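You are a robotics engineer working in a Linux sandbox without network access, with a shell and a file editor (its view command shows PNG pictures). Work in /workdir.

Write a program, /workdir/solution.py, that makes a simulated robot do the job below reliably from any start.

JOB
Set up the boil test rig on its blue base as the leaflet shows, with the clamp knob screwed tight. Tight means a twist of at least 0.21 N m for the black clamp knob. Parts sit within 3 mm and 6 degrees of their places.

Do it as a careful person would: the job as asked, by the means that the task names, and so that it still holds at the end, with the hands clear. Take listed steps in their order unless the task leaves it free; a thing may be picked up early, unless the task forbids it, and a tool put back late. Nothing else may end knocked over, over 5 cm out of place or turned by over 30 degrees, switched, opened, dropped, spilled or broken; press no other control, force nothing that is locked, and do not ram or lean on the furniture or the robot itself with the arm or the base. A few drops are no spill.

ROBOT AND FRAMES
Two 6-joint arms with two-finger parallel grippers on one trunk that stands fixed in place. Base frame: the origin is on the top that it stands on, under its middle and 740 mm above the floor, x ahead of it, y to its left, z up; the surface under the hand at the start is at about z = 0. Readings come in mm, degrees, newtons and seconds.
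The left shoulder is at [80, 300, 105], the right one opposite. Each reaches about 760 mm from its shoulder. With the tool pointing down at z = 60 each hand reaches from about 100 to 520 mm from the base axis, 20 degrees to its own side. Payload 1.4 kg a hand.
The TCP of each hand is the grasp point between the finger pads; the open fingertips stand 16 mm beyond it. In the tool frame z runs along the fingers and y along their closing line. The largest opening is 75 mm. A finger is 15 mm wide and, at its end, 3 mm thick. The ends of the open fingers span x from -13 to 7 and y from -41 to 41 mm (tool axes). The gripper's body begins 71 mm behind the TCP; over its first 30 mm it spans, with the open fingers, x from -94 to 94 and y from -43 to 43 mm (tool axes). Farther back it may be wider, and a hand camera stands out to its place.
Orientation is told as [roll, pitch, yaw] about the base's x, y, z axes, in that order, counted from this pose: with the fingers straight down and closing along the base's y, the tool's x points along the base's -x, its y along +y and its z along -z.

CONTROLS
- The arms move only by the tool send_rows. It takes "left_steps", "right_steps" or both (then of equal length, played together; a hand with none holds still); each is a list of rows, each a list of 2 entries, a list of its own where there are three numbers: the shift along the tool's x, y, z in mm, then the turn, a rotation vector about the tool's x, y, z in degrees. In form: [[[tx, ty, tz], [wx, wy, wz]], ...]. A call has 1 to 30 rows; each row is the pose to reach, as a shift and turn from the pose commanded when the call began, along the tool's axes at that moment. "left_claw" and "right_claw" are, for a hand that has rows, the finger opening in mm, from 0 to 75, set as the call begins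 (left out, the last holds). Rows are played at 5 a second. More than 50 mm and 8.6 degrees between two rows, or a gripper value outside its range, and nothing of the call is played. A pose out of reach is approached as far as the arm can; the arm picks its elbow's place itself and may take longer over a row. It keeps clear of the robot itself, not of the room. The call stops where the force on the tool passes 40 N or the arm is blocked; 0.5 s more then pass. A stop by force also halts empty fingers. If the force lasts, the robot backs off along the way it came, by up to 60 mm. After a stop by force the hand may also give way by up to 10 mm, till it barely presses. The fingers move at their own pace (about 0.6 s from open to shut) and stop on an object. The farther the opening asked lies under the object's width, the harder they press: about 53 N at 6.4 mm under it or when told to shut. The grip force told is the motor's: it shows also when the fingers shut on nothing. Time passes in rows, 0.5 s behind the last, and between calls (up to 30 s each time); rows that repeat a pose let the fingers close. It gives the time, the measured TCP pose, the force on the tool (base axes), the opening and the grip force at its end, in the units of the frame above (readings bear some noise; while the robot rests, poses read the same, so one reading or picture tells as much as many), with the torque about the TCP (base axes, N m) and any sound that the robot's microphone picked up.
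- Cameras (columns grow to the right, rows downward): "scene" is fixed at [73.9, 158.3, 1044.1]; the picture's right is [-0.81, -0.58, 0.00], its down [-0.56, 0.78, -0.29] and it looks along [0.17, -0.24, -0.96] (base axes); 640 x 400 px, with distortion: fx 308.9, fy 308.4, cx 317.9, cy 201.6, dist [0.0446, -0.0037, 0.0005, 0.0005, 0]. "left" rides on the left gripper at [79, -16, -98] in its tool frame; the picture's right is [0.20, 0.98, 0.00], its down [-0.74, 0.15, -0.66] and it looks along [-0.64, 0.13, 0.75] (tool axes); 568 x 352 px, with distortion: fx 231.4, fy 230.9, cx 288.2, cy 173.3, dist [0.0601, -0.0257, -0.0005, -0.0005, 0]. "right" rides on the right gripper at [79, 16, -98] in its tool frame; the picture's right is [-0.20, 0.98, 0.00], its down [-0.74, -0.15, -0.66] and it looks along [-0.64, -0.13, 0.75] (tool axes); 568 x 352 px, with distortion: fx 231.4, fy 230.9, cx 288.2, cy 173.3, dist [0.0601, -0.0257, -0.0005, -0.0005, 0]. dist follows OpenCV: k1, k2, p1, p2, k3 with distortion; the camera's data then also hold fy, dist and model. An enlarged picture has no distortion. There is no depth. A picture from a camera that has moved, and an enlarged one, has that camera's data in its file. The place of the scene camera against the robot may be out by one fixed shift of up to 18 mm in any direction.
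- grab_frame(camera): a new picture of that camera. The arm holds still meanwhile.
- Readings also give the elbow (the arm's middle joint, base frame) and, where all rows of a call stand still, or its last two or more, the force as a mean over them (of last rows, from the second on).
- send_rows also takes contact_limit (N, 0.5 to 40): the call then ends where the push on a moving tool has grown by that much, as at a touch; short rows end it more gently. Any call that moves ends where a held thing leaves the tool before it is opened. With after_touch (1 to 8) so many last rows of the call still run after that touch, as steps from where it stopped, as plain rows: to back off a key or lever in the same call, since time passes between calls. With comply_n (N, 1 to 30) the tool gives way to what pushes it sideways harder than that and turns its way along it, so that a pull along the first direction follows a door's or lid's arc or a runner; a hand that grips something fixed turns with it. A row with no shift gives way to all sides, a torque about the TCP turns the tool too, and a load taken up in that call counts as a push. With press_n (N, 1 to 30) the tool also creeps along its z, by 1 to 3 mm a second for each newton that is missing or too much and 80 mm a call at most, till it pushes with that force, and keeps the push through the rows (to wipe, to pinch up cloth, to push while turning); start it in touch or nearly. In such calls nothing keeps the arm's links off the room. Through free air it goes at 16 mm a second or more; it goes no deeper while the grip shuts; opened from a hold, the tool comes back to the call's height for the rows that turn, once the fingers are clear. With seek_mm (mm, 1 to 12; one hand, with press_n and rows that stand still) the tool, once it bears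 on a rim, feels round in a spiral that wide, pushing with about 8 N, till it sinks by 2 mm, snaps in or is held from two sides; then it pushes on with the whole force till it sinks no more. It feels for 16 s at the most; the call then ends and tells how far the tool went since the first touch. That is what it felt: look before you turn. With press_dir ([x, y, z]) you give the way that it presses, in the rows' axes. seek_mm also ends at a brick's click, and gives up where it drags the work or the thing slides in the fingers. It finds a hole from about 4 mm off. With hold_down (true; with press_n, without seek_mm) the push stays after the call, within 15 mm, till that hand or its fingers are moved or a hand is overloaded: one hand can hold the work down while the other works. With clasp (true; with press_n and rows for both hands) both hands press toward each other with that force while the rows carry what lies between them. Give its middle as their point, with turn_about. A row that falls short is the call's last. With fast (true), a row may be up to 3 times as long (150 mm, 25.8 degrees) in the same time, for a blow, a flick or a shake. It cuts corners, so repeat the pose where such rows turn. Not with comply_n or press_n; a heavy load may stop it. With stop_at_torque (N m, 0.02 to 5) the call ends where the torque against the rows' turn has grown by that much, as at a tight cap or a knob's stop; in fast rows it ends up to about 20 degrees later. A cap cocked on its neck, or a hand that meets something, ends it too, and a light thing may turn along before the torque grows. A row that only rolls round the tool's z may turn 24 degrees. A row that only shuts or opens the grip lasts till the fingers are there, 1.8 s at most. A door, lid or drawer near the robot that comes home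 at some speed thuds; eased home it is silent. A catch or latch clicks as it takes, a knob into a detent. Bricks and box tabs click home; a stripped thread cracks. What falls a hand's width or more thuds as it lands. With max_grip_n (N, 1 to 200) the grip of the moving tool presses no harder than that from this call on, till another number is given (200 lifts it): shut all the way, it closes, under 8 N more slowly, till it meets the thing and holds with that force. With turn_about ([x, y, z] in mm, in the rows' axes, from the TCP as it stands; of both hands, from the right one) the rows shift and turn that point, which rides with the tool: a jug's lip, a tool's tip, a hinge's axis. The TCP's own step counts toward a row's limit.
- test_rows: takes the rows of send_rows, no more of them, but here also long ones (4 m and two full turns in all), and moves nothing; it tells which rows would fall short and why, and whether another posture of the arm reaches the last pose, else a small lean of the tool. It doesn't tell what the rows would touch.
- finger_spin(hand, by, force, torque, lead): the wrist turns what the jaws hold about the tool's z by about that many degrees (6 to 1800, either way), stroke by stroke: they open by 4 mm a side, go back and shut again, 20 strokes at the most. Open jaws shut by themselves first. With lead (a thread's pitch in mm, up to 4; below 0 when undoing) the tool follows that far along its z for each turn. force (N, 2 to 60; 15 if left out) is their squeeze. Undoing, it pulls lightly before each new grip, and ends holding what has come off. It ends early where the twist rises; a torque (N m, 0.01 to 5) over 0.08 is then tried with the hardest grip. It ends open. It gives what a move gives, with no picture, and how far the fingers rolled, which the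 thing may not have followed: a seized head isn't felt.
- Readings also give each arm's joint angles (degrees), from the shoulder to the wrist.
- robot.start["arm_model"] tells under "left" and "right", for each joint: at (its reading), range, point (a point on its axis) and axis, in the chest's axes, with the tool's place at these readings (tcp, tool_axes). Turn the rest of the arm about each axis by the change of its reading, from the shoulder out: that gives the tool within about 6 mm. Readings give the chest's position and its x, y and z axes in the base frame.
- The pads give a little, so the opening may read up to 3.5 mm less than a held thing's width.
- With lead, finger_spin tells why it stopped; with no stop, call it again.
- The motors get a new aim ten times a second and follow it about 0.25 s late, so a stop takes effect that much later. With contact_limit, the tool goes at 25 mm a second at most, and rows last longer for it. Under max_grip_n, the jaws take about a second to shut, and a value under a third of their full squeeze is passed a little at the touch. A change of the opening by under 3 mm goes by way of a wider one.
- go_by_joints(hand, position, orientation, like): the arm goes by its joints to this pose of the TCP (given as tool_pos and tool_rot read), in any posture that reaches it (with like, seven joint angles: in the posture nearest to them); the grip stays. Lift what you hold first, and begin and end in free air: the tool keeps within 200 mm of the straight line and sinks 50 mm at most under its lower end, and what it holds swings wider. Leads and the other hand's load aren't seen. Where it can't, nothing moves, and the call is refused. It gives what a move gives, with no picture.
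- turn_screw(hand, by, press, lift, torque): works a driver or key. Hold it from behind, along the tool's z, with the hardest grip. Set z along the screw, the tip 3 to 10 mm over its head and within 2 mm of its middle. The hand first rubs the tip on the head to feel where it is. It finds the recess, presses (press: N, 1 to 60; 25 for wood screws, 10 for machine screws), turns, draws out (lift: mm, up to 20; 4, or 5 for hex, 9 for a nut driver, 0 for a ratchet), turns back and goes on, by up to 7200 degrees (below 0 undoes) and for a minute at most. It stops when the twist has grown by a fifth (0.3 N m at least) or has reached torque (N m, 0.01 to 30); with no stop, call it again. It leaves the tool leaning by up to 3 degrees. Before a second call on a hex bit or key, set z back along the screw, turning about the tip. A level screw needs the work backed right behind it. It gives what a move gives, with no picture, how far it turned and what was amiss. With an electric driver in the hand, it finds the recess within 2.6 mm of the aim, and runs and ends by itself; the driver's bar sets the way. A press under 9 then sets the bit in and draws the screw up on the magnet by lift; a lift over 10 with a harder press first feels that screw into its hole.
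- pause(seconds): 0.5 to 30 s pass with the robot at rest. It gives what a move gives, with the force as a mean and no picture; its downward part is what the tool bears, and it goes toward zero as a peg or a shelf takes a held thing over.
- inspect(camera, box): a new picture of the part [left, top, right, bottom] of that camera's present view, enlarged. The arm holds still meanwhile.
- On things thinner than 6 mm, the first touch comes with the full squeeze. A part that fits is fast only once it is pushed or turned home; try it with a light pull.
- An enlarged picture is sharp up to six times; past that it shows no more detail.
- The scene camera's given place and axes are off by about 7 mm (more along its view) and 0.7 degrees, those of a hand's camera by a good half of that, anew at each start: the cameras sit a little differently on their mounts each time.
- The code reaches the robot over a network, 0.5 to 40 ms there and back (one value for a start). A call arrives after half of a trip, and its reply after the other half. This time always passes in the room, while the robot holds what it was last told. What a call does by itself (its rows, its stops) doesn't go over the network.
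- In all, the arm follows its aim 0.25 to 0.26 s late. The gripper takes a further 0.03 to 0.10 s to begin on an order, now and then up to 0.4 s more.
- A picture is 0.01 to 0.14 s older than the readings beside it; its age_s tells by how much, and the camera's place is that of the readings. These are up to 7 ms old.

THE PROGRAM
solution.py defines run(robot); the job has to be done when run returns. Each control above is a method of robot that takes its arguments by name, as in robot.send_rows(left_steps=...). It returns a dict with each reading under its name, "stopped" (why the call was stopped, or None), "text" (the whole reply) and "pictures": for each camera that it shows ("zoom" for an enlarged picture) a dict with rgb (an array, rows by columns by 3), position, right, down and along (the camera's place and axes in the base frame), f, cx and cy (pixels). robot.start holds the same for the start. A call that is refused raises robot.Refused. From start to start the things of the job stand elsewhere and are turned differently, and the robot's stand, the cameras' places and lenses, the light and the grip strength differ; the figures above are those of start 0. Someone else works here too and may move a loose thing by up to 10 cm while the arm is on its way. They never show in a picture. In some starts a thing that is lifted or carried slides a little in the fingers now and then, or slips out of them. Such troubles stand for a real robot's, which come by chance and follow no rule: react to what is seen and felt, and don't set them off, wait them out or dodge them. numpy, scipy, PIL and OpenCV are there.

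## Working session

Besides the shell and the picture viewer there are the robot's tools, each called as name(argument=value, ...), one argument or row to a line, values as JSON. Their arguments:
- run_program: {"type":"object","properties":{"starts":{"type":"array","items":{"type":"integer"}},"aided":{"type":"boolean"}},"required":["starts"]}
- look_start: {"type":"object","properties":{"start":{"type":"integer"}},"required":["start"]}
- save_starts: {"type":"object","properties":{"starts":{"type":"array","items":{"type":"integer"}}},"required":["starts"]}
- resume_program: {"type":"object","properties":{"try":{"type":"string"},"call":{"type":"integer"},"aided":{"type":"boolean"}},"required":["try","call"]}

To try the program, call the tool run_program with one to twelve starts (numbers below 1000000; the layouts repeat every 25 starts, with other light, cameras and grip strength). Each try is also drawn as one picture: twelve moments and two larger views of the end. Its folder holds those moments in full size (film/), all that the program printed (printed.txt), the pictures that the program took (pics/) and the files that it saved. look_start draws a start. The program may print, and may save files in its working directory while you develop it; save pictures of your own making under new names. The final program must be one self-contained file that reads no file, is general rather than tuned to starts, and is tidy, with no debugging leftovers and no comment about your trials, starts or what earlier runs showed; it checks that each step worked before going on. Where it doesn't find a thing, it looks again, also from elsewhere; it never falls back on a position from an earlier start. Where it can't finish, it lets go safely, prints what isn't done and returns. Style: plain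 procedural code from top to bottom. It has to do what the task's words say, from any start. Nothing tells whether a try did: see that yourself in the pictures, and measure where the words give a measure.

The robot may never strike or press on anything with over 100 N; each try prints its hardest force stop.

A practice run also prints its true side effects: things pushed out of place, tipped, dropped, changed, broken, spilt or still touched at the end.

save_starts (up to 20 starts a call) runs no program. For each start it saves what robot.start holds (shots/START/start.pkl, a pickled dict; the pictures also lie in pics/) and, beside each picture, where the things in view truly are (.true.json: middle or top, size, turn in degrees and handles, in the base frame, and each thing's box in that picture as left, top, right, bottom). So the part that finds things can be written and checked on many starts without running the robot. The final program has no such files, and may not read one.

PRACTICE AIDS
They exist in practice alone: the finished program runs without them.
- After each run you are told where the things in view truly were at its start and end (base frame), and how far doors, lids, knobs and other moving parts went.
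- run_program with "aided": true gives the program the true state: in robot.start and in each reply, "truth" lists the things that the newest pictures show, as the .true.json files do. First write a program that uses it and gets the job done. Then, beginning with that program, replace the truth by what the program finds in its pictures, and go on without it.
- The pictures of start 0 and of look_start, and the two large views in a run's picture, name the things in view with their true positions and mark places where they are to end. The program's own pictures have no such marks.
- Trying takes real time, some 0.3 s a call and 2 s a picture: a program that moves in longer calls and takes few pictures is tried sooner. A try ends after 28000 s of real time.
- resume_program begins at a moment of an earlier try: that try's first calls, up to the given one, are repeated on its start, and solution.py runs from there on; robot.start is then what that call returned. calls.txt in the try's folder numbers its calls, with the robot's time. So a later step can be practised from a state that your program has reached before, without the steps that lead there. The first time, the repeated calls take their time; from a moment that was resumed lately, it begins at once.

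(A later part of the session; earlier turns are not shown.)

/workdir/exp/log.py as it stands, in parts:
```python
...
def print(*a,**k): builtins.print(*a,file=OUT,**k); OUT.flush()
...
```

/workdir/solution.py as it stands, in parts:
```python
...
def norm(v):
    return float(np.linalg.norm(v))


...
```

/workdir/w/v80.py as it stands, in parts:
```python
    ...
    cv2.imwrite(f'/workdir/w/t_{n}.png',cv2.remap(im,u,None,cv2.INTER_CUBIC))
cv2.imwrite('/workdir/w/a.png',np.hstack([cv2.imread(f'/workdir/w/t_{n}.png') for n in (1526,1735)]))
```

run_program(
  starts=[301,304,307,310,313,316,319,322,325,328],
)

```text
start 301: the program ran to its end; ended at 1875 s after 1557 calls; force stops 0; side effects: none; picture: runs/047_start301/film.png
truly, at the start (base frame, mm): round heat tile middle [138.0, -171.0, 7.0], turned -147.0 degrees; brass test burner middle [187.0, -70.0, 18.0], turned 146.0 degrees; white wick roll middle [296.0, 297.0, 15.0], turned 36.0 degrees; copper simmer ring middle [188.0, 55.0, 13.0], turned 6.0 degrees; black spacer middle [163.0, -264.0, 30.0], turned 116.0 degrees; black spacer middle [381.0, -357.0, 39.0], turned -167.0 degrees; red pot ring middle [442.0, -460.0, 19.0], turned -142.0 degrees; small test pot middle [344.0, 192.0, 34.0], turned -143.0 degrees; cork lid middle [135.0, 213.0, 9.0], turned -13.0 degrees; orange probe bung middle [408.0, -296.0, 18.0], turned -87.0 degrees; green probe arm middle [275.0, -513.0, 14.0], turned 1.0 degrees; dial thermometer middle [450.0, -126.0, 30.0], turned -17.0 degrees; draft screen middle [423.0, 55.0, 54.0], turned -90.0 degrees; draft screen middle [423.0, 180.0, 54.0], turned -90.0 degrees; black clamp knob middle [101.0, -472.0, 11.0], turned -145.0 degrees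; blue rig base middle [314.0, -120.0, 102.0], turned -90.0 degrees
truly, at the end (base frame, mm): round heat tile middle [308.0, -98.0, 30.0], turned -114.0 degrees; brass test burner middle [309.0, -98.0, 42.0], turned -70.0 degrees; white wick roll middle [309.0, -98.0, 49.0], turned -18.0 degrees; copper simmer ring middle [308.0, -97.0, 50.0], turned 20.0 degrees; black spacer middle [307.0, -188.0, 131.0], turned 90.0 degrees; black spacer middle [308.0, -188.0, 52.0], turned 179.0 degrees; red pot ring middle [308.0, -132.0, 92.0], turned -91.0 degrees; small test pot middle [308.0, -97.0, 111.0], turned -100.0 degrees; cork lid middle [309.0, -96.0, 138.0], turned -59.0 degrees; orange probe bung middle [309.0, -96.0, 147.0], turned 2.0 degrees; green probe arm middle [308.0, -145.0, 171.0], turned -91.0 degrees; dial thermometer middle [309.0, -97.0, 141.0], turned 175.0 degrees; draft screen middle [309.0, -34.0, 68.0], turned -1.0 degrees; draft screen middle [370.0, -99.0, 68.0], turned -91.0 degrees; black clamp knob middle [307.0, -188.0, 192.0], turned -7.0 degrees; blue rig base middle [313.0, -120.0, 102.0], turned -91.0 degrees
The rig is set up and its knob is tight.

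start 304: the program ran to its end; ended at 1718 s after 1433 calls; force stops 0; side effects: none; picture: runs/047_start304/film.png
truly, at the start (base frame, mm): round heat tile middle [432.0, 125.0, 16.0], turned 25.0 degrees; brass test burner middle [99.0, 128.0, 11.0], turned 136.0 degrees; white wick roll middle [361.0, 453.0, 24.0], turned 100.0 degrees; copper simmer ring middle [204.0, 466.0, 12.0], turned 17.0 degrees; black spacer middle [454.0, 1.0, 39.0], turned 120.0 degrees; black spacer middle [189.0, -357.0, 30.0], turned 140.0 degrees; red pot ring middle [396.0, -115.0, 19.0], turned -141.0 degrees; small test pot middle [178.0, 187.0, 31.0], turned -39.0 degrees; cork lid middle [234.0, 298.0, 18.0], turned -29.0 degrees; orange probe bung middle [276.0, -314.0, 9.0], turned -64.0 degrees; green probe arm middle [402.0, -336.0, 15.0], turned 128.0 degrees; dial thermometer middle [202.0, -275.0, 30.0], turned 131.0 degrees; draft screen middle [425.0, 255.0, 54.0], turned -90.0 degrees; draft screen middle [425.0, 380.0, 54.0], turned -90.0 degrees; black clamp knob middle [242.0, -122.0, 20.0], turned 42.0 degrees; boil test rig board middle [344.0, 80.0, 25.0], turned -90.0 degrees
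truly, at the end (base frame, mm): round heat tile middle [310.0, 102.0, 30.0], turned -22.0 degrees; white wick roll middle [310.0, 103.0, 49.0], turned -168.0 degrees; copper simmer ring middle [312.0, 102.0, 50.0], turned -42.0 degrees; black spacer middle [309.0, 12.0, 52.0], turned 180.0 degrees; black spacer middle [309.0, 12.0, 131.0], turned 180.0 degrees; red pot ring middle [309.0, 68.0, 92.0], turned -90.0 degrees; small test pot middle [309.0, 103.0, 111.0], turned -85.0 degrees; cork lid middle [310.0, 103.0, 138.0], turned -16.0 degrees; orange probe bung middle [310.0, 103.0, 147.0], turned -49.0 degrees; green probe arm middle [309.0, 56.0, 171.0], turned -90.0 degrees; dial thermometer middle [309.0, 101.0, 141.0], turned 58.0 degrees; draft screen middle [310.0, 168.0, 68.0], turned 179.0 degrees; draft screen middle [369.0, 102.0, 68.0], turned 90.0 degrees; black clamp knob middle [309.0, 12.0, 192.0], turned -74.0 degrees; blue rig base middle [314.0, 80.0, 102.0], turned -90.0 degrees; boil test rig board middle [344.0, 80.0, 25.0], turned -90.0 degrees
The rig is set up and its knob is tight.

start 307: the program ran to its end; ended at 1756 s after 1460 calls; force stops 0; side effects: none; picture: runs/047_start307/film.png
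truly, at the start (base frame, mm): round heat tile middle [310.0, -79.0, 16.0], turned 45.0 degrees; brass test burner middle [149.0, 502.0, 11.0], turned 92.0 degrees; white wick roll middle [418.0, 137.0, 24.0], turned 25.0 degrees; copper simmer ring middle [309.0, 405.0, 15.0], turned 63.0 degrees; black spacer middle [195.0, -24.0, 39.0], turned -107.0 degrees; black spacer middle [363.0, -373.0, 30.0], turned 128.0 degrees; red pot ring middle [42.0, -135.0, 10.0], turned 119.0 degrees; small test pot middle [350.0, 283.0, 34.0], turned -54.0 degrees; cork lid middle [205.0, 271.0, 18.0], turned 139.0 degrees; orange probe bung middle [379.0, -255.0, 18.0], turned 179.0 degrees; green probe arm middle [434.0, -137.0, 19.0], turned -84.0 degrees; dial thermometer middle [470.0, -258.0, 30.0], turned -177.0 degrees; draft screen middle [425.0, 255.0, 54.0], turned -90.0 degrees; draft screen middle [425.0, 380.0, 54.0], turned -90.0 degrees; black clamp knob middle [301.0, -268.0, 20.0], turned -115.0 degrees; boil test rig board middle [344.0, 80.0, 25.0], turned -90.0 degrees
truly, at the end (base frame, mm): round heat tile middle [309.0, 102.0, 30.0], turned 47.0 degrees; brass test burner middle [309.0, 102.0, 42.0], turned -87.0 degrees; white wick roll middle [309.0, 101.0, 49.0], turned -127.0 degrees; copper simmer ring middle [309.0, 101.0, 50.0], turned -160.0 degrees; black spacer middle [309.0, 12.0, 131.0], turned -90.0 degrees; black spacer middle [309.0, 12.0, 52.0], turned 180.0 degrees; red pot ring middle [309.0, 68.0, 92.0], turned -90.0 degrees; small test pot middle [309.0, 103.0, 111.0], turned -57.0 degrees; cork lid middle [309.0, 104.0, 138.0], turned 168.0 degrees; orange probe bung middle [309.0, 103.0, 147.0], turned -104.0 degrees;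 green probe arm middle [309.0, 56.0, 171.0], turned -91.0 degrees; dial thermometer middle [310.0, 103.0, 141.0], turned 113.0 degrees; draft screen middle [309.0, 170.0, 68.0], turned 180.0 degrees; draft screen middle [371.0, 102.0, 68.0], turned 90.0 degrees; black clamp knob middle [309.0, 12.0, 192.0], turned -161.0 degrees; blue rig base middle [314.0, 80.0, 102.0], turned -90.0 degrees
the burner is not where it was
row 7 steps farther than a row can; nothing moved
The rig is set up and its knob is tight.

start 310: the program ran to its end; ended at 1769 s after 1465 calls; force stops 0; side effects: none; picture: runs/047_start310/film.png
truly, at the start (base frame, mm): round heat tile middle [450.0, 138.0, 16.0], turned -44.0 degrees; brass test burner middle [180.0, 146.0, 16.0], turned -74.0 degrees; white wick roll middle [471.0, 236.0, 24.0], turned -115.0 degrees; copper simmer ring middle [350.0, 317.0, 15.0], turned 9.0 degrees; black spacer middle [460.0, -277.0, 39.0], turned -64.0 degrees; black spacer middle [422.0, -339.0, 12.0], turned -87.0 degrees; red pot ring middle [319.0, -139.0, 19.0], turned -90.0 degrees; small test pot middle [133.0, -50.0, 25.0], turned -141.0 degrees; cork lid middle [298.0, 459.0, 18.0], turned -36.0 degrees; orange probe bung middle [508.0, -158.0, 9.0], turned 51.0 degrees; green probe arm middle [178.0, -300.0, 10.0], turned -35.0 degrees; dial thermometer middle [397.0, -128.0, 30.0], turned 92.0 degrees; draft screen middle [425.0, 255.0, 54.0], turned -90.0 degrees; draft screen middle [425.0, 380.0, 54.0], turned -90.0 degrees; black clamp knob middle [74.0, -57.0, 11.0], turned -44.0 degrees; boil test rig board middle [344.0, 80.0, 25.0], turned -90.0 degrees
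truly, at the end (base frame, mm): round heat tile middle [309.0, 102.0, 30.0], turned -45.0 degrees; white wick roll middle [309.0, 102.0, 49.0], turned -174.0 degrees; copper simmer ring middle [309.0, 102.0, 50.0], turned -34.0 degrees; black spacer middle [309.0, 12.0, 131.0], turned 0.0 degrees; black spacer middle [309.0, 12.0, 52.0], turned -179.0 degrees; red pot ring middle [309.0, 68.0, 92.0], turned -90.0 degrees; small test pot middle [309.0, 102.0, 111.0], turned 126.0 degrees; cork lid middle [309.0, 102.0, 138.0], turned -158.0 degrees; orange probe bung middle [309.0, 101.0, 147.0], turned 97.0 degrees; green probe arm middle [309.0, 55.0, 171.0], turned -90.0 degrees; dial thermometer middle [308.0, 101.0, 141.0], turned 92.0 degrees; draft screen middle [309.0, 169.0, 68.0], turned -180.0 degrees; draft screen middle [370.0, 102.0, 68.0], turned 90.0 degrees; black clamp knob middle [309.0, 12.0, 192.0], turned -17.0 degrees; blue rig base middle [314.0, 80.0, 102.0], turned -90.0 degrees; boil test rig board middle [344.0, 80.0, 25.0], turned -90.0 degrees
the wick is not where it was
The rig is set up and its knob is tight.

start 313: the program ran to its end; ended at 1759 s after 1466 calls; force stops 0; side effects: none; picture: runs/047_start313/film.png
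truly, at the start (base frame, mm): round heat tile middle [435.0, -70.0, 16.0], turned -58.0 degrees; brass test burner middle [122.0, 80.0, 11.0], turned 103.0 degrees; white wick roll middle [485.0, 225.0, 24.0], turned -75.0 degrees; copper simmer ring middle [184.0, 200.0, 12.0], turned 176.0 degrees; black spacer middle [358.0, -484.0, 39.0], turned 8.0 degrees; black spacer middle [216.0, -123.0, 39.0], turned -28.0 degrees; red pot ring middle [319.0, -339.0, 19.0], turned -90.0 degrees; small test pot middle [482.0, 153.0, 34.0], turned -115.0 degrees; cork lid middle [317.0, 146.0, 18.0], turned -138.0 degrees; orange probe bung middle [176.0, -566.0, 9.0], turned -106.0 degrees; green probe arm middle [448.0, -423.0, 19.0], turned -75.0 degrees; dial thermometer middle [224.0, -425.0, 30.0], turned -40.0 degrees; draft screen middle [425.0, 55.0, 54.0], turned -90.0 degrees; draft screen middle [425.0, 180.0, 54.0], turned -90.0 degrees; black clamp knob middle [235.0, -515.0, 11.0], turned 90.0 degrees; blue rig base middle [314.0, -120.0, 102.0], turned -90.0 degrees
truly, at the end (base frame, mm): round heat tile middle [311.0, -98.0, 30.0], turned -57.0 degrees; brass test burner middle [312.0, -99.0, 42.0], turned 162.0 degrees; white wick roll middle [312.0, -99.0, 49.0], turned 4.0 degrees; copper simmer ring middle [312.0, -99.0, 50.0], turned 71.0 degrees; black spacer middle [310.0, -189.0, 131.0], turned 89.0 degrees; black spacer middle [309.0, -189.0, 52.0], turned -91.0 degrees; red pot ring middle [310.0, -133.0, 92.0], turned -91.0 degrees; small test pot middle [312.0, -98.0, 111.0], turned 140.0 degrees; cork lid middle [311.0, -99.0, 138.0], turned -153.0 degrees; orange probe bung middle [311.0, -99.0, 147.0], turned 27.0 degrees; green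 probe arm middle [310.0, -145.0, 171.0], turned -91.0 degrees; dial thermometer middle [311.0, -98.0, 141.0], turned 152.0 degrees; draft screen middle [312.0, -32.0, 68.0], turned -1.0 degrees; draft screen middle [371.0, -100.0, 68.0], turned -91.0 degrees; black clamp knob middle [309.0, -189.0, 192.0], turned 178.0 degrees; blue rig base middle [315.0, -121.0, 102.0], turned -91.0 degrees
the pot ring sits askew
The rig is set up and its knob is tight.

start 316: the program ran to its end; ended at 2024 s after 1644 calls; force stops 0; side effects: none; picture: runs/047_start316/film.png
truly, at the start (base frame, mm): round heat tile middle [294.0, 382.0, 12.0], turned -82.0 degrees; brass test burner middle [402.0, 402.0, 11.0], turned 50.0 degrees; white wick roll middle [573.0, 262.0, 15.0], turned -167.0 degrees; copper simmer ring middle [140.0, 161.0, 6.0], turned 154.0 degrees; black spacer middle [155.0, -346.0, 30.0], turned -84.0 degrees; black spacer middle [304.0, -449.0, 12.0], turned -177.0 degrees; red pot ring middle [481.0, -434.0, 15.0], turned 140.0 degrees; small test pot middle [176.0, 269.0, 30.0], turned -171.0 degrees; cork lid middle [111.0, 2.0, 9.0], turned -7.0 degrees; orange probe bung middle [277.0, -532.0, 9.0], turned -143.0 degrees; green probe arm middle [390.0, -198.0, 19.0], turned 173.0 degrees; dial thermometer middle [178.0, -254.0, 30.0], turned 120.0 degrees; draft screen middle [425.0, 155.0, 54.0], turned -90.0 degrees; draft screen middle [424.0, 280.0, 54.0], turned -90.0 degrees; blue rig base middle [314.0, -20.0, 102.0], turned -90.0 degrees; boil test rig board middle [344.0, -20.0, 25.0], turned -90.0 degrees
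truly, at the end (base frame, mm): round heat tile middle [309.0, 2.0, 30.0], turned -37.0 degrees; brass test burner middle [309.0, 2.0, 42.0], turned 20.0 degrees; white wick roll middle [309.0, 2.0, 49.0], turned -153.0 degrees; copper simmer ring middle [309.0, 1.0, 50.0], turned 34.0 degrees; black spacer middle [309.0, -88.0, 52.0], turned -90.0 degrees; black spacer middle [309.0, -88.0, 131.0], turned 90.0 degrees; red pot ring middle [309.0, -32.0, 92.0], turned -90.0 degrees; small test pot middle [310.0, 3.0, 111.0], turned 83.0 degrees; cork lid middle [311.0, 3.0, 138.0], turned 38.0 degrees; orange probe bung middle [311.0, 3.0, 147.0], turned -53.0 degrees; green probe arm middle [309.0, -45.0, 171.0], turned -91.0 degrees; dial thermometer middle [310.0, 1.0, 141.0], turned 43.0 degrees; draft screen middle [369.0, 2.0, 68.0], turned -91.0 degrees; draft screen middle [309.0, 70.0, 68.0], turned 180.0 degrees; black clamp knob middle [309.0, -88.0, 192.0], turned -52.0 degrees; blue rig base middle [314.0, -20.0, 102.0], turned -90.0 degrees
The rig is set up and its knob is tight.

start 319: the program ran to its end; ended at 1754 s after 1413 calls; force stops 0; side effects: none; picture: runs/047_start319/film.png
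truly, at the start (base frame, mm): round heat tile middle [71.0, 119.0, 7.0], turned 115.0 degrees; white wick roll middle [471.0, 378.0, 24.0], turned -76.0 degrees; copper simmer ring middle [436.0, 123.0, 15.0], turned -77.0 degrees; black spacer middle [210.0, 166.0, 39.0], turned -148.0 degrees; black spacer middle [138.0, -193.0, 30.0], turned -31.0 degrees; red pot ring middle [318.0, -86.0, 19.0], turned 8.0 degrees; small test pot middle [361.0, 454.0, 34.0], turned -93.0 degrees; cork lid middle [262.0, 439.0, 18.0], turned 126.0 degrees; orange probe bung middle [236.0, -158.0, 18.0], turned -13.0 degrees; green probe arm middle [310.0, -291.0, 19.0], turned 84.0 degrees; dial thermometer middle [427.0, -283.0, 30.0], turned -90.0 degrees; draft screen middle [425.0, 255.0, 54.0], turned -90.0 degrees; draft screen middle [425.0, 380.0, 54.0], turned -90.0 degrees; black clamp knob middle [181.0, -57.0, 11.0], turned -146.0 degrees; boil test rig leaflet middle [613.0, 30.0, 133.0], turned -90.0 degrees; blue bandana middle [470.0, -668.0, 25.0]
truly, at the end (base frame, mm): round heat tile middle [308.0, 102.0, 30.0], turned 131.0 degrees; white wick roll middle [308.0, 101.0, 49.0], turned -167.0 degrees; copper simmer ring middle [308.0, 101.0, 50.0], turned 14.0 degrees; black spacer middle [309.0, 12.0, 131.0], turned -90.0 degrees; black spacer middle [308.0, 12.0, 53.0], turned 0.0 degrees; red pot ring middle [309.0, 68.0, 92.0], turned -90.0 degrees; small test pot middle [309.0, 102.0, 111.0], turned 129.0 degrees; cork lid middle [308.0, 101.0, 138.0], turned 65.0 degrees; orange probe bung middle [308.0, 101.0, 147.0], turned -58.0 degrees; green probe arm middle [308.0, 55.0, 171.0], turned -90.0 degrees; dial thermometer middle [309.0, 102.0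, 141.0], turned 144.0 degrees; draft screen middle [309.0, 168.0, 68.0], turned 180.0 degrees; draft screen middle [369.0, 101.0, 68.0], turned 90.0 degrees; black clamp knob middle [308.0, 12.0, 192.0], turned -168.0 degrees; blue rig base middle [314.0, 80.0, 102.0], turned -90.0 degrees; boil test rig board middle [344.0, 80.0, 25.0], turned -90.0 degrees
The rig is set up and its knob is tight.

start 322: the program ran to its end; ended at 1929 s after 1600 calls; force stops 0; side effects: none; picture: runs/047_start322/film.png
truly, at the start (base frame, mm): round heat tile middle [229.0, 373.0, 16.0], turned 115.0 degrees; brass test burner middle [178.0, 86.0, 16.0], turned 71.0 degrees; white wick roll middle [195.0, 254.0, 24.0], turned 12.0 degrees; copper simmer ring middle [428.0, 182.0, 15.0], turned -134.0 degrees; black spacer middle [298.0, -103.0, 39.0], turned 154.0 degrees; black spacer middle [448.0, 50.0, 39.0], turned -34.0 degrees; red pot ring middle [401.0, -327.0, 10.0], turned -22.0 degrees; small test pot middle [571.0, 435.0, 25.0], turned -125.0 degrees; cork lid middle [325.0, 433.0, 18.0], turned 11.0 degrees; orange probe bung middle [198.0, -222.0, 18.0], turned 114.0 degrees; green probe arm middle [163.0, -59.0, 16.0], turned 142.0 degrees; dial thermometer middle [470.0, -202.0, 30.0], turned -5.0 degrees; draft screen middle [426.0, 306.0, 54.0], turned -90.0 degrees; draft screen middle [425.0, 430.0, 54.0], turned -90.0 degrees; black clamp knob middle [332.0, -58.0, 20.0], turned -91.0 degrees; blue bandana middle [470.0, -618.0, 25.0]
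truly, at the end (base frame, mm): round heat tile middle [308.0, 152.0, 30.0], turned 130.0 degrees; brass test burner middle [308.0, 152.0, 42.0], turned 119.0 degrees; copper simmer ring middle [308.0, 152.0, 50.0], turned -168.0 degrees; black spacer middle [309.0, 62.0, 52.0], turned 180.0 degrees; black spacer middle [309.0, 62.0, 131.0], turned 0.0 degrees; red pot ring middle [309.0, 118.0, 92.0], turned -90.0 degrees; small test pot middle [309.0, 151.0, 111.0], turned 131.0 degrees; cork lid middle [308.0, 151.0, 138.0], turned -65.0 degrees; orange probe bung middle [309.0, 152.0, 147.0], turned 110.0 degrees; green probe arm middle [309.0, 105.0, 171.0], turned -90.0 degrees; dial thermometer middle [309.0, 152.0, 141.0], turned 175.0 degrees; draft screen middle [309.0, 218.0, 68.0], turned 180.0 degrees; draft screen middle [369.0, 152.0, 68.0], turned 90.0 degrees; black clamp knob middle [309.0, 62.0, 192.0], turned 169.0 degrees; blue rig base middle [314.0, 130.0, 102.0], turned -90.0 degrees; boil test rig board middle [344.0, 130.0, 25.0], turned -90.0 degrees
the spacer slipped out of the fingers
the probe arm slipped out of the fingers
the probe arm sits askew
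the draft screen stopped 8 mm short of its seat
The rig is set up and its knob is tight.

start 325: the program ran to its end; ended at 2034 s after 1658 calls; force stops 0; side effects: none; picture: runs/047_start325/film.png
truly, at the start (base frame, mm): brass test burner middle [154.0, -109.0, 11.0], turned 177.0 degrees; white wick roll middle [381.0, 236.0, 24.0], turned -36.0 degrees; copper simmer ring middle [138.0, 1.0, 6.0], turned 149.0 degrees; black spacer middle [381.0, -347.0, 39.0], turned 89.0 degrees; black spacer middle [117.0, -229.0, 30.0], turned -166.0 degrees; red pot ring middle [349.0, -508.0, 18.0], turned 90.0 degrees; small test pot middle [121.0, 159.0, 25.0], turned -56.0 degrees; cork lid middle [558.0, 143.0, 9.0], turned -17.0 degrees; orange probe bung middle [473.0, -375.0, 18.0], turned 22.0 degrees; green probe arm middle [81.0, -434.0, 10.0], turned 146.0 degrees; dial thermometer middle [187.0, -318.0, 30.0], turned 59.0 degrees; draft screen middle [425.0, 55.0, 54.0], turned -90.0 degrees; draft screen middle [425.0, 180.0, 54.0], turned -90.0 degrees; black clamp knob middle [162.0, -167.0, 11.0], turned -24.0 degrees; blue rig base middle [314.0, -120.0, 102.0], turned -90.0 degrees; boil test rig board middle [344.0, -120.0, 25.0], turned -90.0 degrees
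truly, at the end (base frame, mm): round heat tile middle [309.0, -99.0, 30.0], turned -177.0 degrees; brass test burner middle [309.0, -99.0, 42.0], turned -34.0 degrees; white wick roll middle [309.0, -99.0, 49.0], turned -113.0 degrees; copper simmer ring middle [309.0, -98.0, 50.0], turned -30.0 degrees; black spacer middle [309.0, -188.0, 52.0], turned 90.0 degrees; black spacer middle [309.0, -188.0, 131.0], turned 0.0 degrees; red pot ring middle [309.0, -132.0, 92.0], turned -90.0 degrees; small test pot middle [310.0, -99.0, 111.0], turned -118.0 degrees; cork lid middle [309.0, -99.0, 138.0], turned -62.0 degrees; orange probe bung middle [309.0, -100.0, 147.0], turned 52.0 degrees; green probe arm middle [309.0, -145.0, 171.0], turned -91.0 degrees; dial thermometer middle [311.0, -98.0, 141.0], turned 106.0 degrees; draft screen middle [310.0, -31.0, 68.0], turned 180.0 degrees; draft screen middle [369.0, -98.0, 68.0], turned -90.0 degrees; black clamp knob middle [309.0, -188.0, 192.0], turned -33.0 degrees; blue rig base middle [314.0, -120.0, 102.0], turned -90.0 degrees
the pot ring sits askew
the right arm did not get through
The rig is set up and its knob is tight.

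start 328: the program ran to its end; ended at 2250 s after 1809 calls; force stops 0; side effects: none; picture: runs/047_start328/film.png
truly, at the start (base frame, mm): brass test burner middle [290.0, 410.0, 20.0], turned 7.0 degrees; white wick roll middle [55.0, 480.0, 15.0], turned 100.0 degrees; copper simmer ring middle [127.0, 113.0, 6.0], turned 0.0 degrees; black spacer middle [477.0, 118.0, 39.0], turned 65.0 degrees; black spacer middle [472.0, 193.0, 39.0], turned 32.0 degrees; red pot ring middle [350.0, -204.0, 19.0], turned -102.0 degrees; small test pot middle [169.0, 295.0, 30.0], turned -107.0 degrees; cork lid middle [482.0, 447.0, 18.0], turned 119.0 degrees; orange probe bung middle [444.0, 78.0, 18.0], turned 175.0 degrees; green probe arm middle [201.0, -104.0, 19.0], turned 10.0 degrees; dial thermometer middle [479.0, -204.0, 21.0], turned -13.0 degrees; draft screen middle [425.0, 355.0, 54.0], turned -90.0 degrees; draft screen middle [425.0, 480.0, 54.0], turned -90.0 degrees; black clamp knob middle [528.0, -118.0, 11.0], turned -87.0 degrees; boil test rig board middle [344.0, 180.0, 25.0], turned -90.0 degrees; blue rig base middle [314.0, 180.0, 102.0], turned -90.0 degrees
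truly, at the end (base frame, mm): round heat tile middle [306.0, 200.0, 30.0], turned -78.0 degrees; brass test burner middle [306.0, 199.0, 42.0], turned 7.0 degrees; copper simmer ring middle [307.0, 199.0, 50.0], turned 33.0 degrees; black spacer middle [309.0, 110.0, 52.0], turned 92.0 degrees; black spacer middle [309.0, 110.0, 131.0], turned 2.0 degrees; red pot ring middle [307.0, 166.0, 92.0], turned -88.0 degrees; small test pot middle [306.0, 199.0, 111.0], turned -29.0 degrees; cork lid middle [306.0, 199.0, 138.0], turned 48.0 degrees; orange probe bung middle [306.0, 200.0, 147.0], turned -119.0 degrees; green probe arm middle [308.0, 153.0, 171.0], turned -89.0 degrees; dial thermometer middle [307.0, 200.0, 141.0], turned 41.0 degrees; draft screen middle [303.0, 266.0, 68.0], turned -178.0 degrees; draft screen middle [366.0, 201.0, 68.0], turned 91.0 degrees; black clamp knob middle [309.0, 110.0, 192.0], turned -168.0 degrees; blue rig base middle [311.0, 178.0, 102.0], turned -88.0 degrees; boil test rig board middle [344.0, 180.0, 25.0], turned -90.0 degrees
the pot ring slipped out of the fingers
the bung sits askew
the probe arm slipped out of the fingers
the hand could not get to the knob
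the knob is not tight yet
the thermometer slipped out of the fingers
the fingers could not get round the thermometer
the right arm did not get through
The rig is set up and its knob is tight.
```

```bash
cd /workdir; grep -n "open(\|pickle" solution.py; for d in runs/047_*; do echo "== $d"; uniq -c $d/printed.txt | cut -c1-140; done
```

```text
1079:def in_the_open(lens, points):
1102:        shown = in_the_open(arm.lens, (points - C[:, None, :3, 3]) @ C[:, :3, :3]).mean(1)
== runs/047_start301
      1 The rig is set up and its knob is tight.
== runs/047_start304
      1 The rig is set up and its knob is tight.
== runs/047_start307
      1 the burner is not where it was
      1 row 7 steps farther than a row can; nothing moved
      1 The rig is set up and its knob is tight.
== runs/047_start310
      1 the wick is not where it was
      1 The rig is set up and its knob is tight.
== runs/047_start313
      1 the pot ring sits askew
      1 The rig is set up and its knob is tight.
== runs/047_start316
      1 The rig is set up and its knob is tight.
== runs/047_start319
      1 The rig is set up and its knob is tight.
== runs/047_start322
      1 the spacer slipped out of the fingers
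      1 the probe arm slipped out of the fingers
      1 the probe arm sits askew
      1 the draft screen stopped 8 mm short of its seat
      1 The rig is set up and its knob is tight.
== runs/047_start325
      1 the pot ring sits askew
      1 the right arm did not get through
      1 The rig is set up and its knob is tight.
== runs/047_start328
      1 the pot ring slipped out of the fingers
      1 the bung sits askew
      1 the probe arm slipped out of the fingers
      1 the hand could not get to the knob
      1 the knob is not tight yet
      1 the thermometer slipped out of the fingers
      1 the fingers could not get round the thermometer
      1 the right arm did not get through
      1 The rig is set up and its knob is tight.
```

```bash
cd /workdir; cmp solution.py runs/047_start301/solution.py && echo "same file as tried"; ls runs/047_start304/film | tail -4; python - <<'E'
import numpy as np,cv2,glob
E={301:((313,-120,-1),dict(tile=(308,-98),burner=(309,-98),wick=(309,-98),simmer=(308,-97),sp1=(307,-188),sp2=(308,-188),ring=(308,-132),pot=(308,-97),lid=(309,-96),bung=(309,-96),arm=(308,-145),thermo=(309,-97),side=(309,-34),back=(370,-99),knob=(307,-188))),
304:((314,80,0),dict(tile=(310,102),wick=(310,103),simmer=(312,102),sp1=(309,12),sp2=(309,12),ring=(309,68),pot=(309,103),lid=(310,103),bung=(310,103),arm=(309,56),thermo=(309,101),side=(310,168),back=(369,102),knob=(309,12))),
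307:((314,80,0),dict(tile=(309,102),burner=(309,102),wick=(309,101),simmer=(309,101),ring=(309,68),pot=(309,103),lid=(309,104),bung=(309,103),arm=(309,56),thermo=(310,103),side=(309,170),back=(371,102),knob=(309,12))),
310:((314,80,0),dict(tile=(309,102),wick=(309,102),simmer=(309,102),ring=(309,68),pot=(309,102),lid=(309,102),bung=(309,101),arm=(309,55),thermo=(308,101),side=(309,169),back=(370,102),knob=(309,12))),
313:((315,-121,-1),dict(tile=(311,-98),burner=(312,-99),wick=(312,-99),simmer=(312,-99),sp1=(310,-189),ring=(310,-133),pot=(312,-98),lid=(311,-99),bung=(311,-99),arm=(310,-145),thermo=(311,-98),side=(312,-32),back=(371,-100),knob=(309,-189))),
316:((314,-20,0),dict(tile=(309,2),burner=(309,2),wick=(309,2),simmer=(309,1),ring=(309,-32),pot=(310,3),lid=(311,3),bung=(311,3),arm=(309,-45),thermo=(310,1),side=(309,70),back=(369,2),knob=(309,-88))),
319:((314,80,0),dict(tile=(308,102),wick=(308,101),simmer=(308,101),ring=(309,68),pot=(309,102),lid=(308,101),bung=(308,101),arm=(308,55),thermo=(309,102),side=(309,168),back=(369,101),knob=(308,12))),
322:((314,130,0),dict(tile=(308,152),burner=(308,152),simmer=(308,152),ring=(309,118),pot=(309,151),lid=(308,151),bung=(309,152),arm=(309,105),thermo=(309,152),side=(309,218),back=(369,152),knob=(309,62))),
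325:((314,-120,0),dict(tile=(309,-99),burner=(309,-99),wick=(309,-99),simmer=(309,-98),ring=(309,-132),pot=(310,-99),lid=(309,-99),bung=(309,-100),arm=(309,-145),thermo=(311,-98),side=(310,-31),back=(369,-98),knob=(309,-188))),
328:((311,178,2),dict(tile=(306,200),burner=(306,199),simmer=(307,199),sp1=(309,110),ring=(307,166),pot=(306,199),lid=(306,199),bung=(306,200),arm=(308,153),thermo=(307,200),side=(303,266),back=(366,201),knob=(309,110)))}
N=dict(sp1=(-5,-68),sp2=(-5,-68),knob=(-5,-68),ring=(-5,-12),arm=(-5,-24.7),side=(-5,88),back=(55,22))
for s,((x,y,a),P) in E.items():
    c,n=np.cos(np.radians(a)),np.sin(np.radians(a)); R=np.array([[c,-n],[n,c]])
    d=sorted(((round(float(np.linalg.norm(np.array(p)-(x,y)-R@N.get(k,(-5,22)))),1),k) for k,p in P.items()),reverse=True); print(s,d[:3])
ims=[]
for s in E:
    im=cv2.imread(f'/workdir/runs/047_start{s}/film.png'); h,w=im.shape[:2]
    fs=sorted(glob.glob(f'/workdir/runs/047_start{s}/film/*')); im=cv2.resize(cv2.imread(fs[-1]),(480,330),interpolation=cv2.INTER_AREA); cv2.putText(im,str(s),(5,25),0,0.8,(0,255,255),2); ims.append(im)
ims+= [0*ims[0]]*2
cv2.imwrite('/workdir/w/a.png',np.vstack([np.hstack(ims[i:i+4]) for i in (0,4,8)]))
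E
```

```text
same file as tried
08_971s.png
09_1136s.png
10_1400s.png
11_1718s.png
301 [(2.1, 'side'), (2.0, 'lid'), (2.0, 'bung')]
304 [(3.0, 'simmer'), (1.4, 'wick'), (1.4, 'lid')]
307 [(2.0, 'side'), (2.0, 'lid'), (2.0, 'back')]
310 [(1.4, 'thermo'), (1.0, 'side'), (1.0, 'bung')]
313 [(1.9, 'pot'), (1.6, 'wick'), (1.6, 'simmer')]
316 [(2.2, 'lid'), (2.2, 'bung'), (2.0, 'side')]
319 [(1.4, 'wick'), (1.4, 'simmer'), (1.4, 'lid')]
322 [(1.4, 'lid'), (1.0, 'tile'), (1.0, 'simmer')]
325 [(2.0, 'thermo'), (2.0, 'bung'), (1.4, 'side')]
328 [(1.9, 'simmer'), (1.8, 'thermo'), (1.2, 'back')]
```

View /workdir/w/a.png

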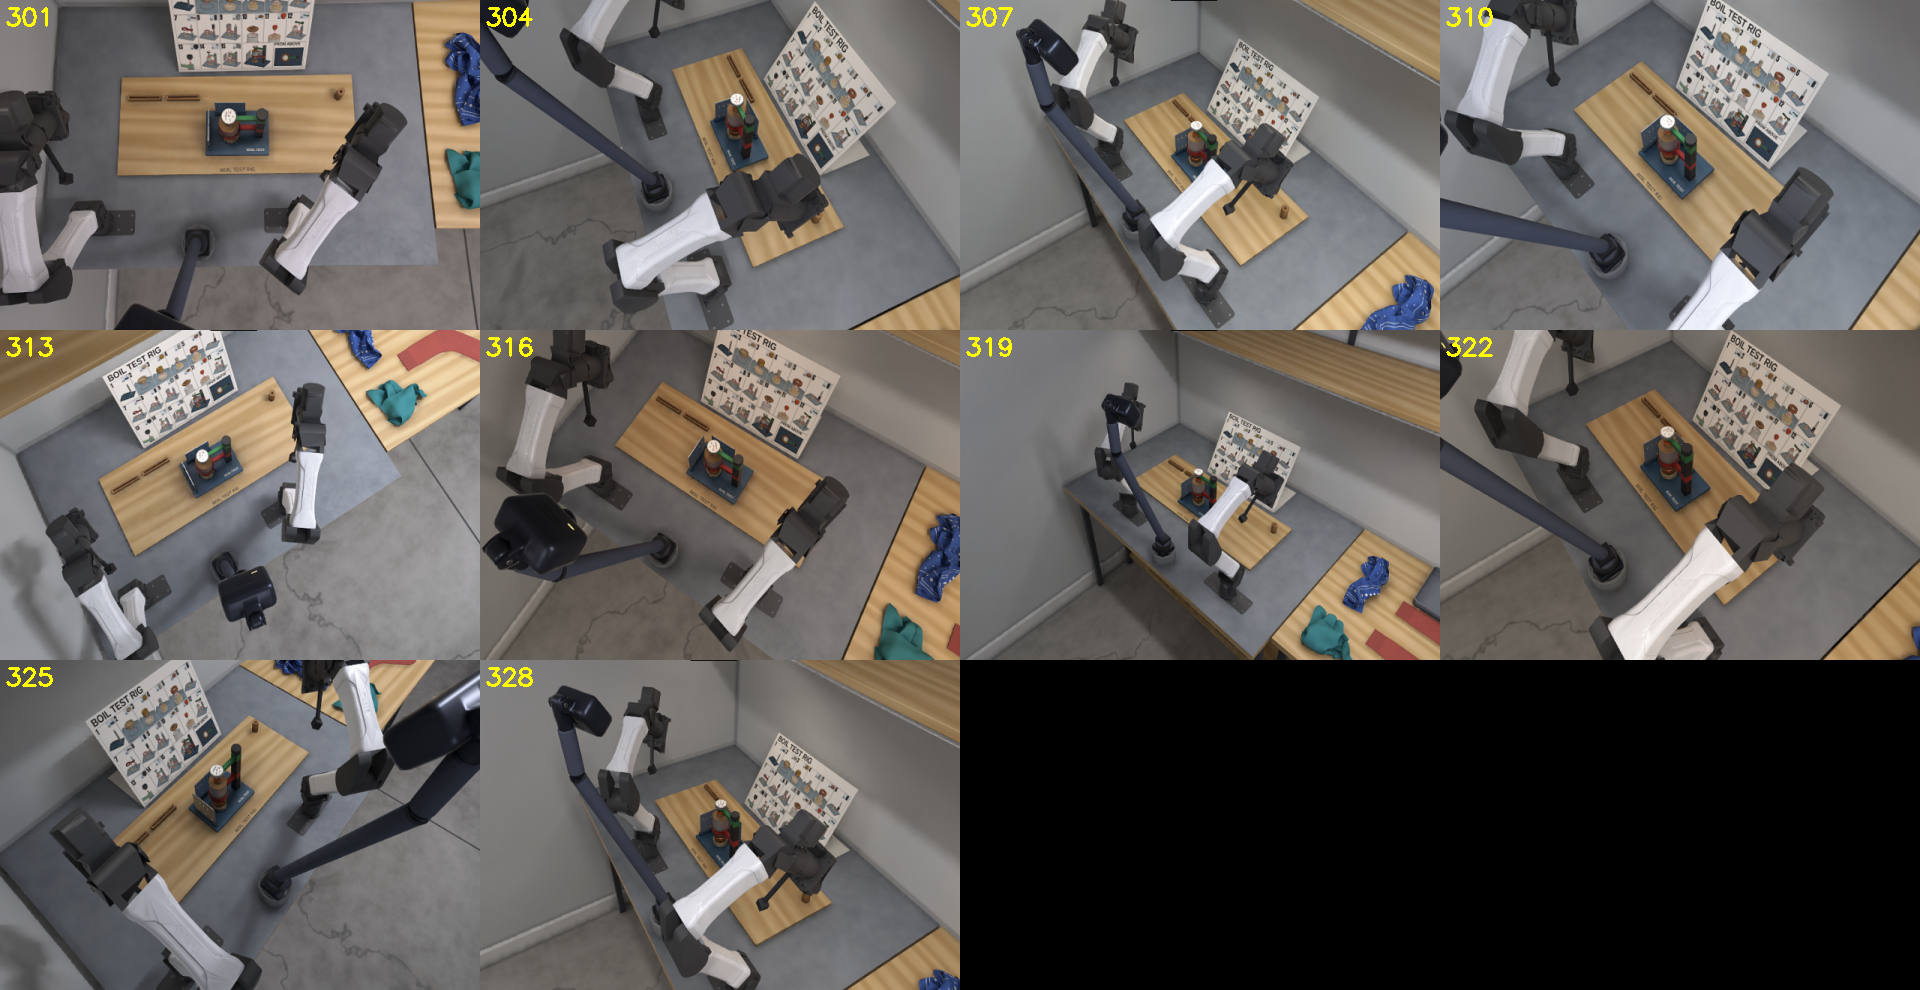

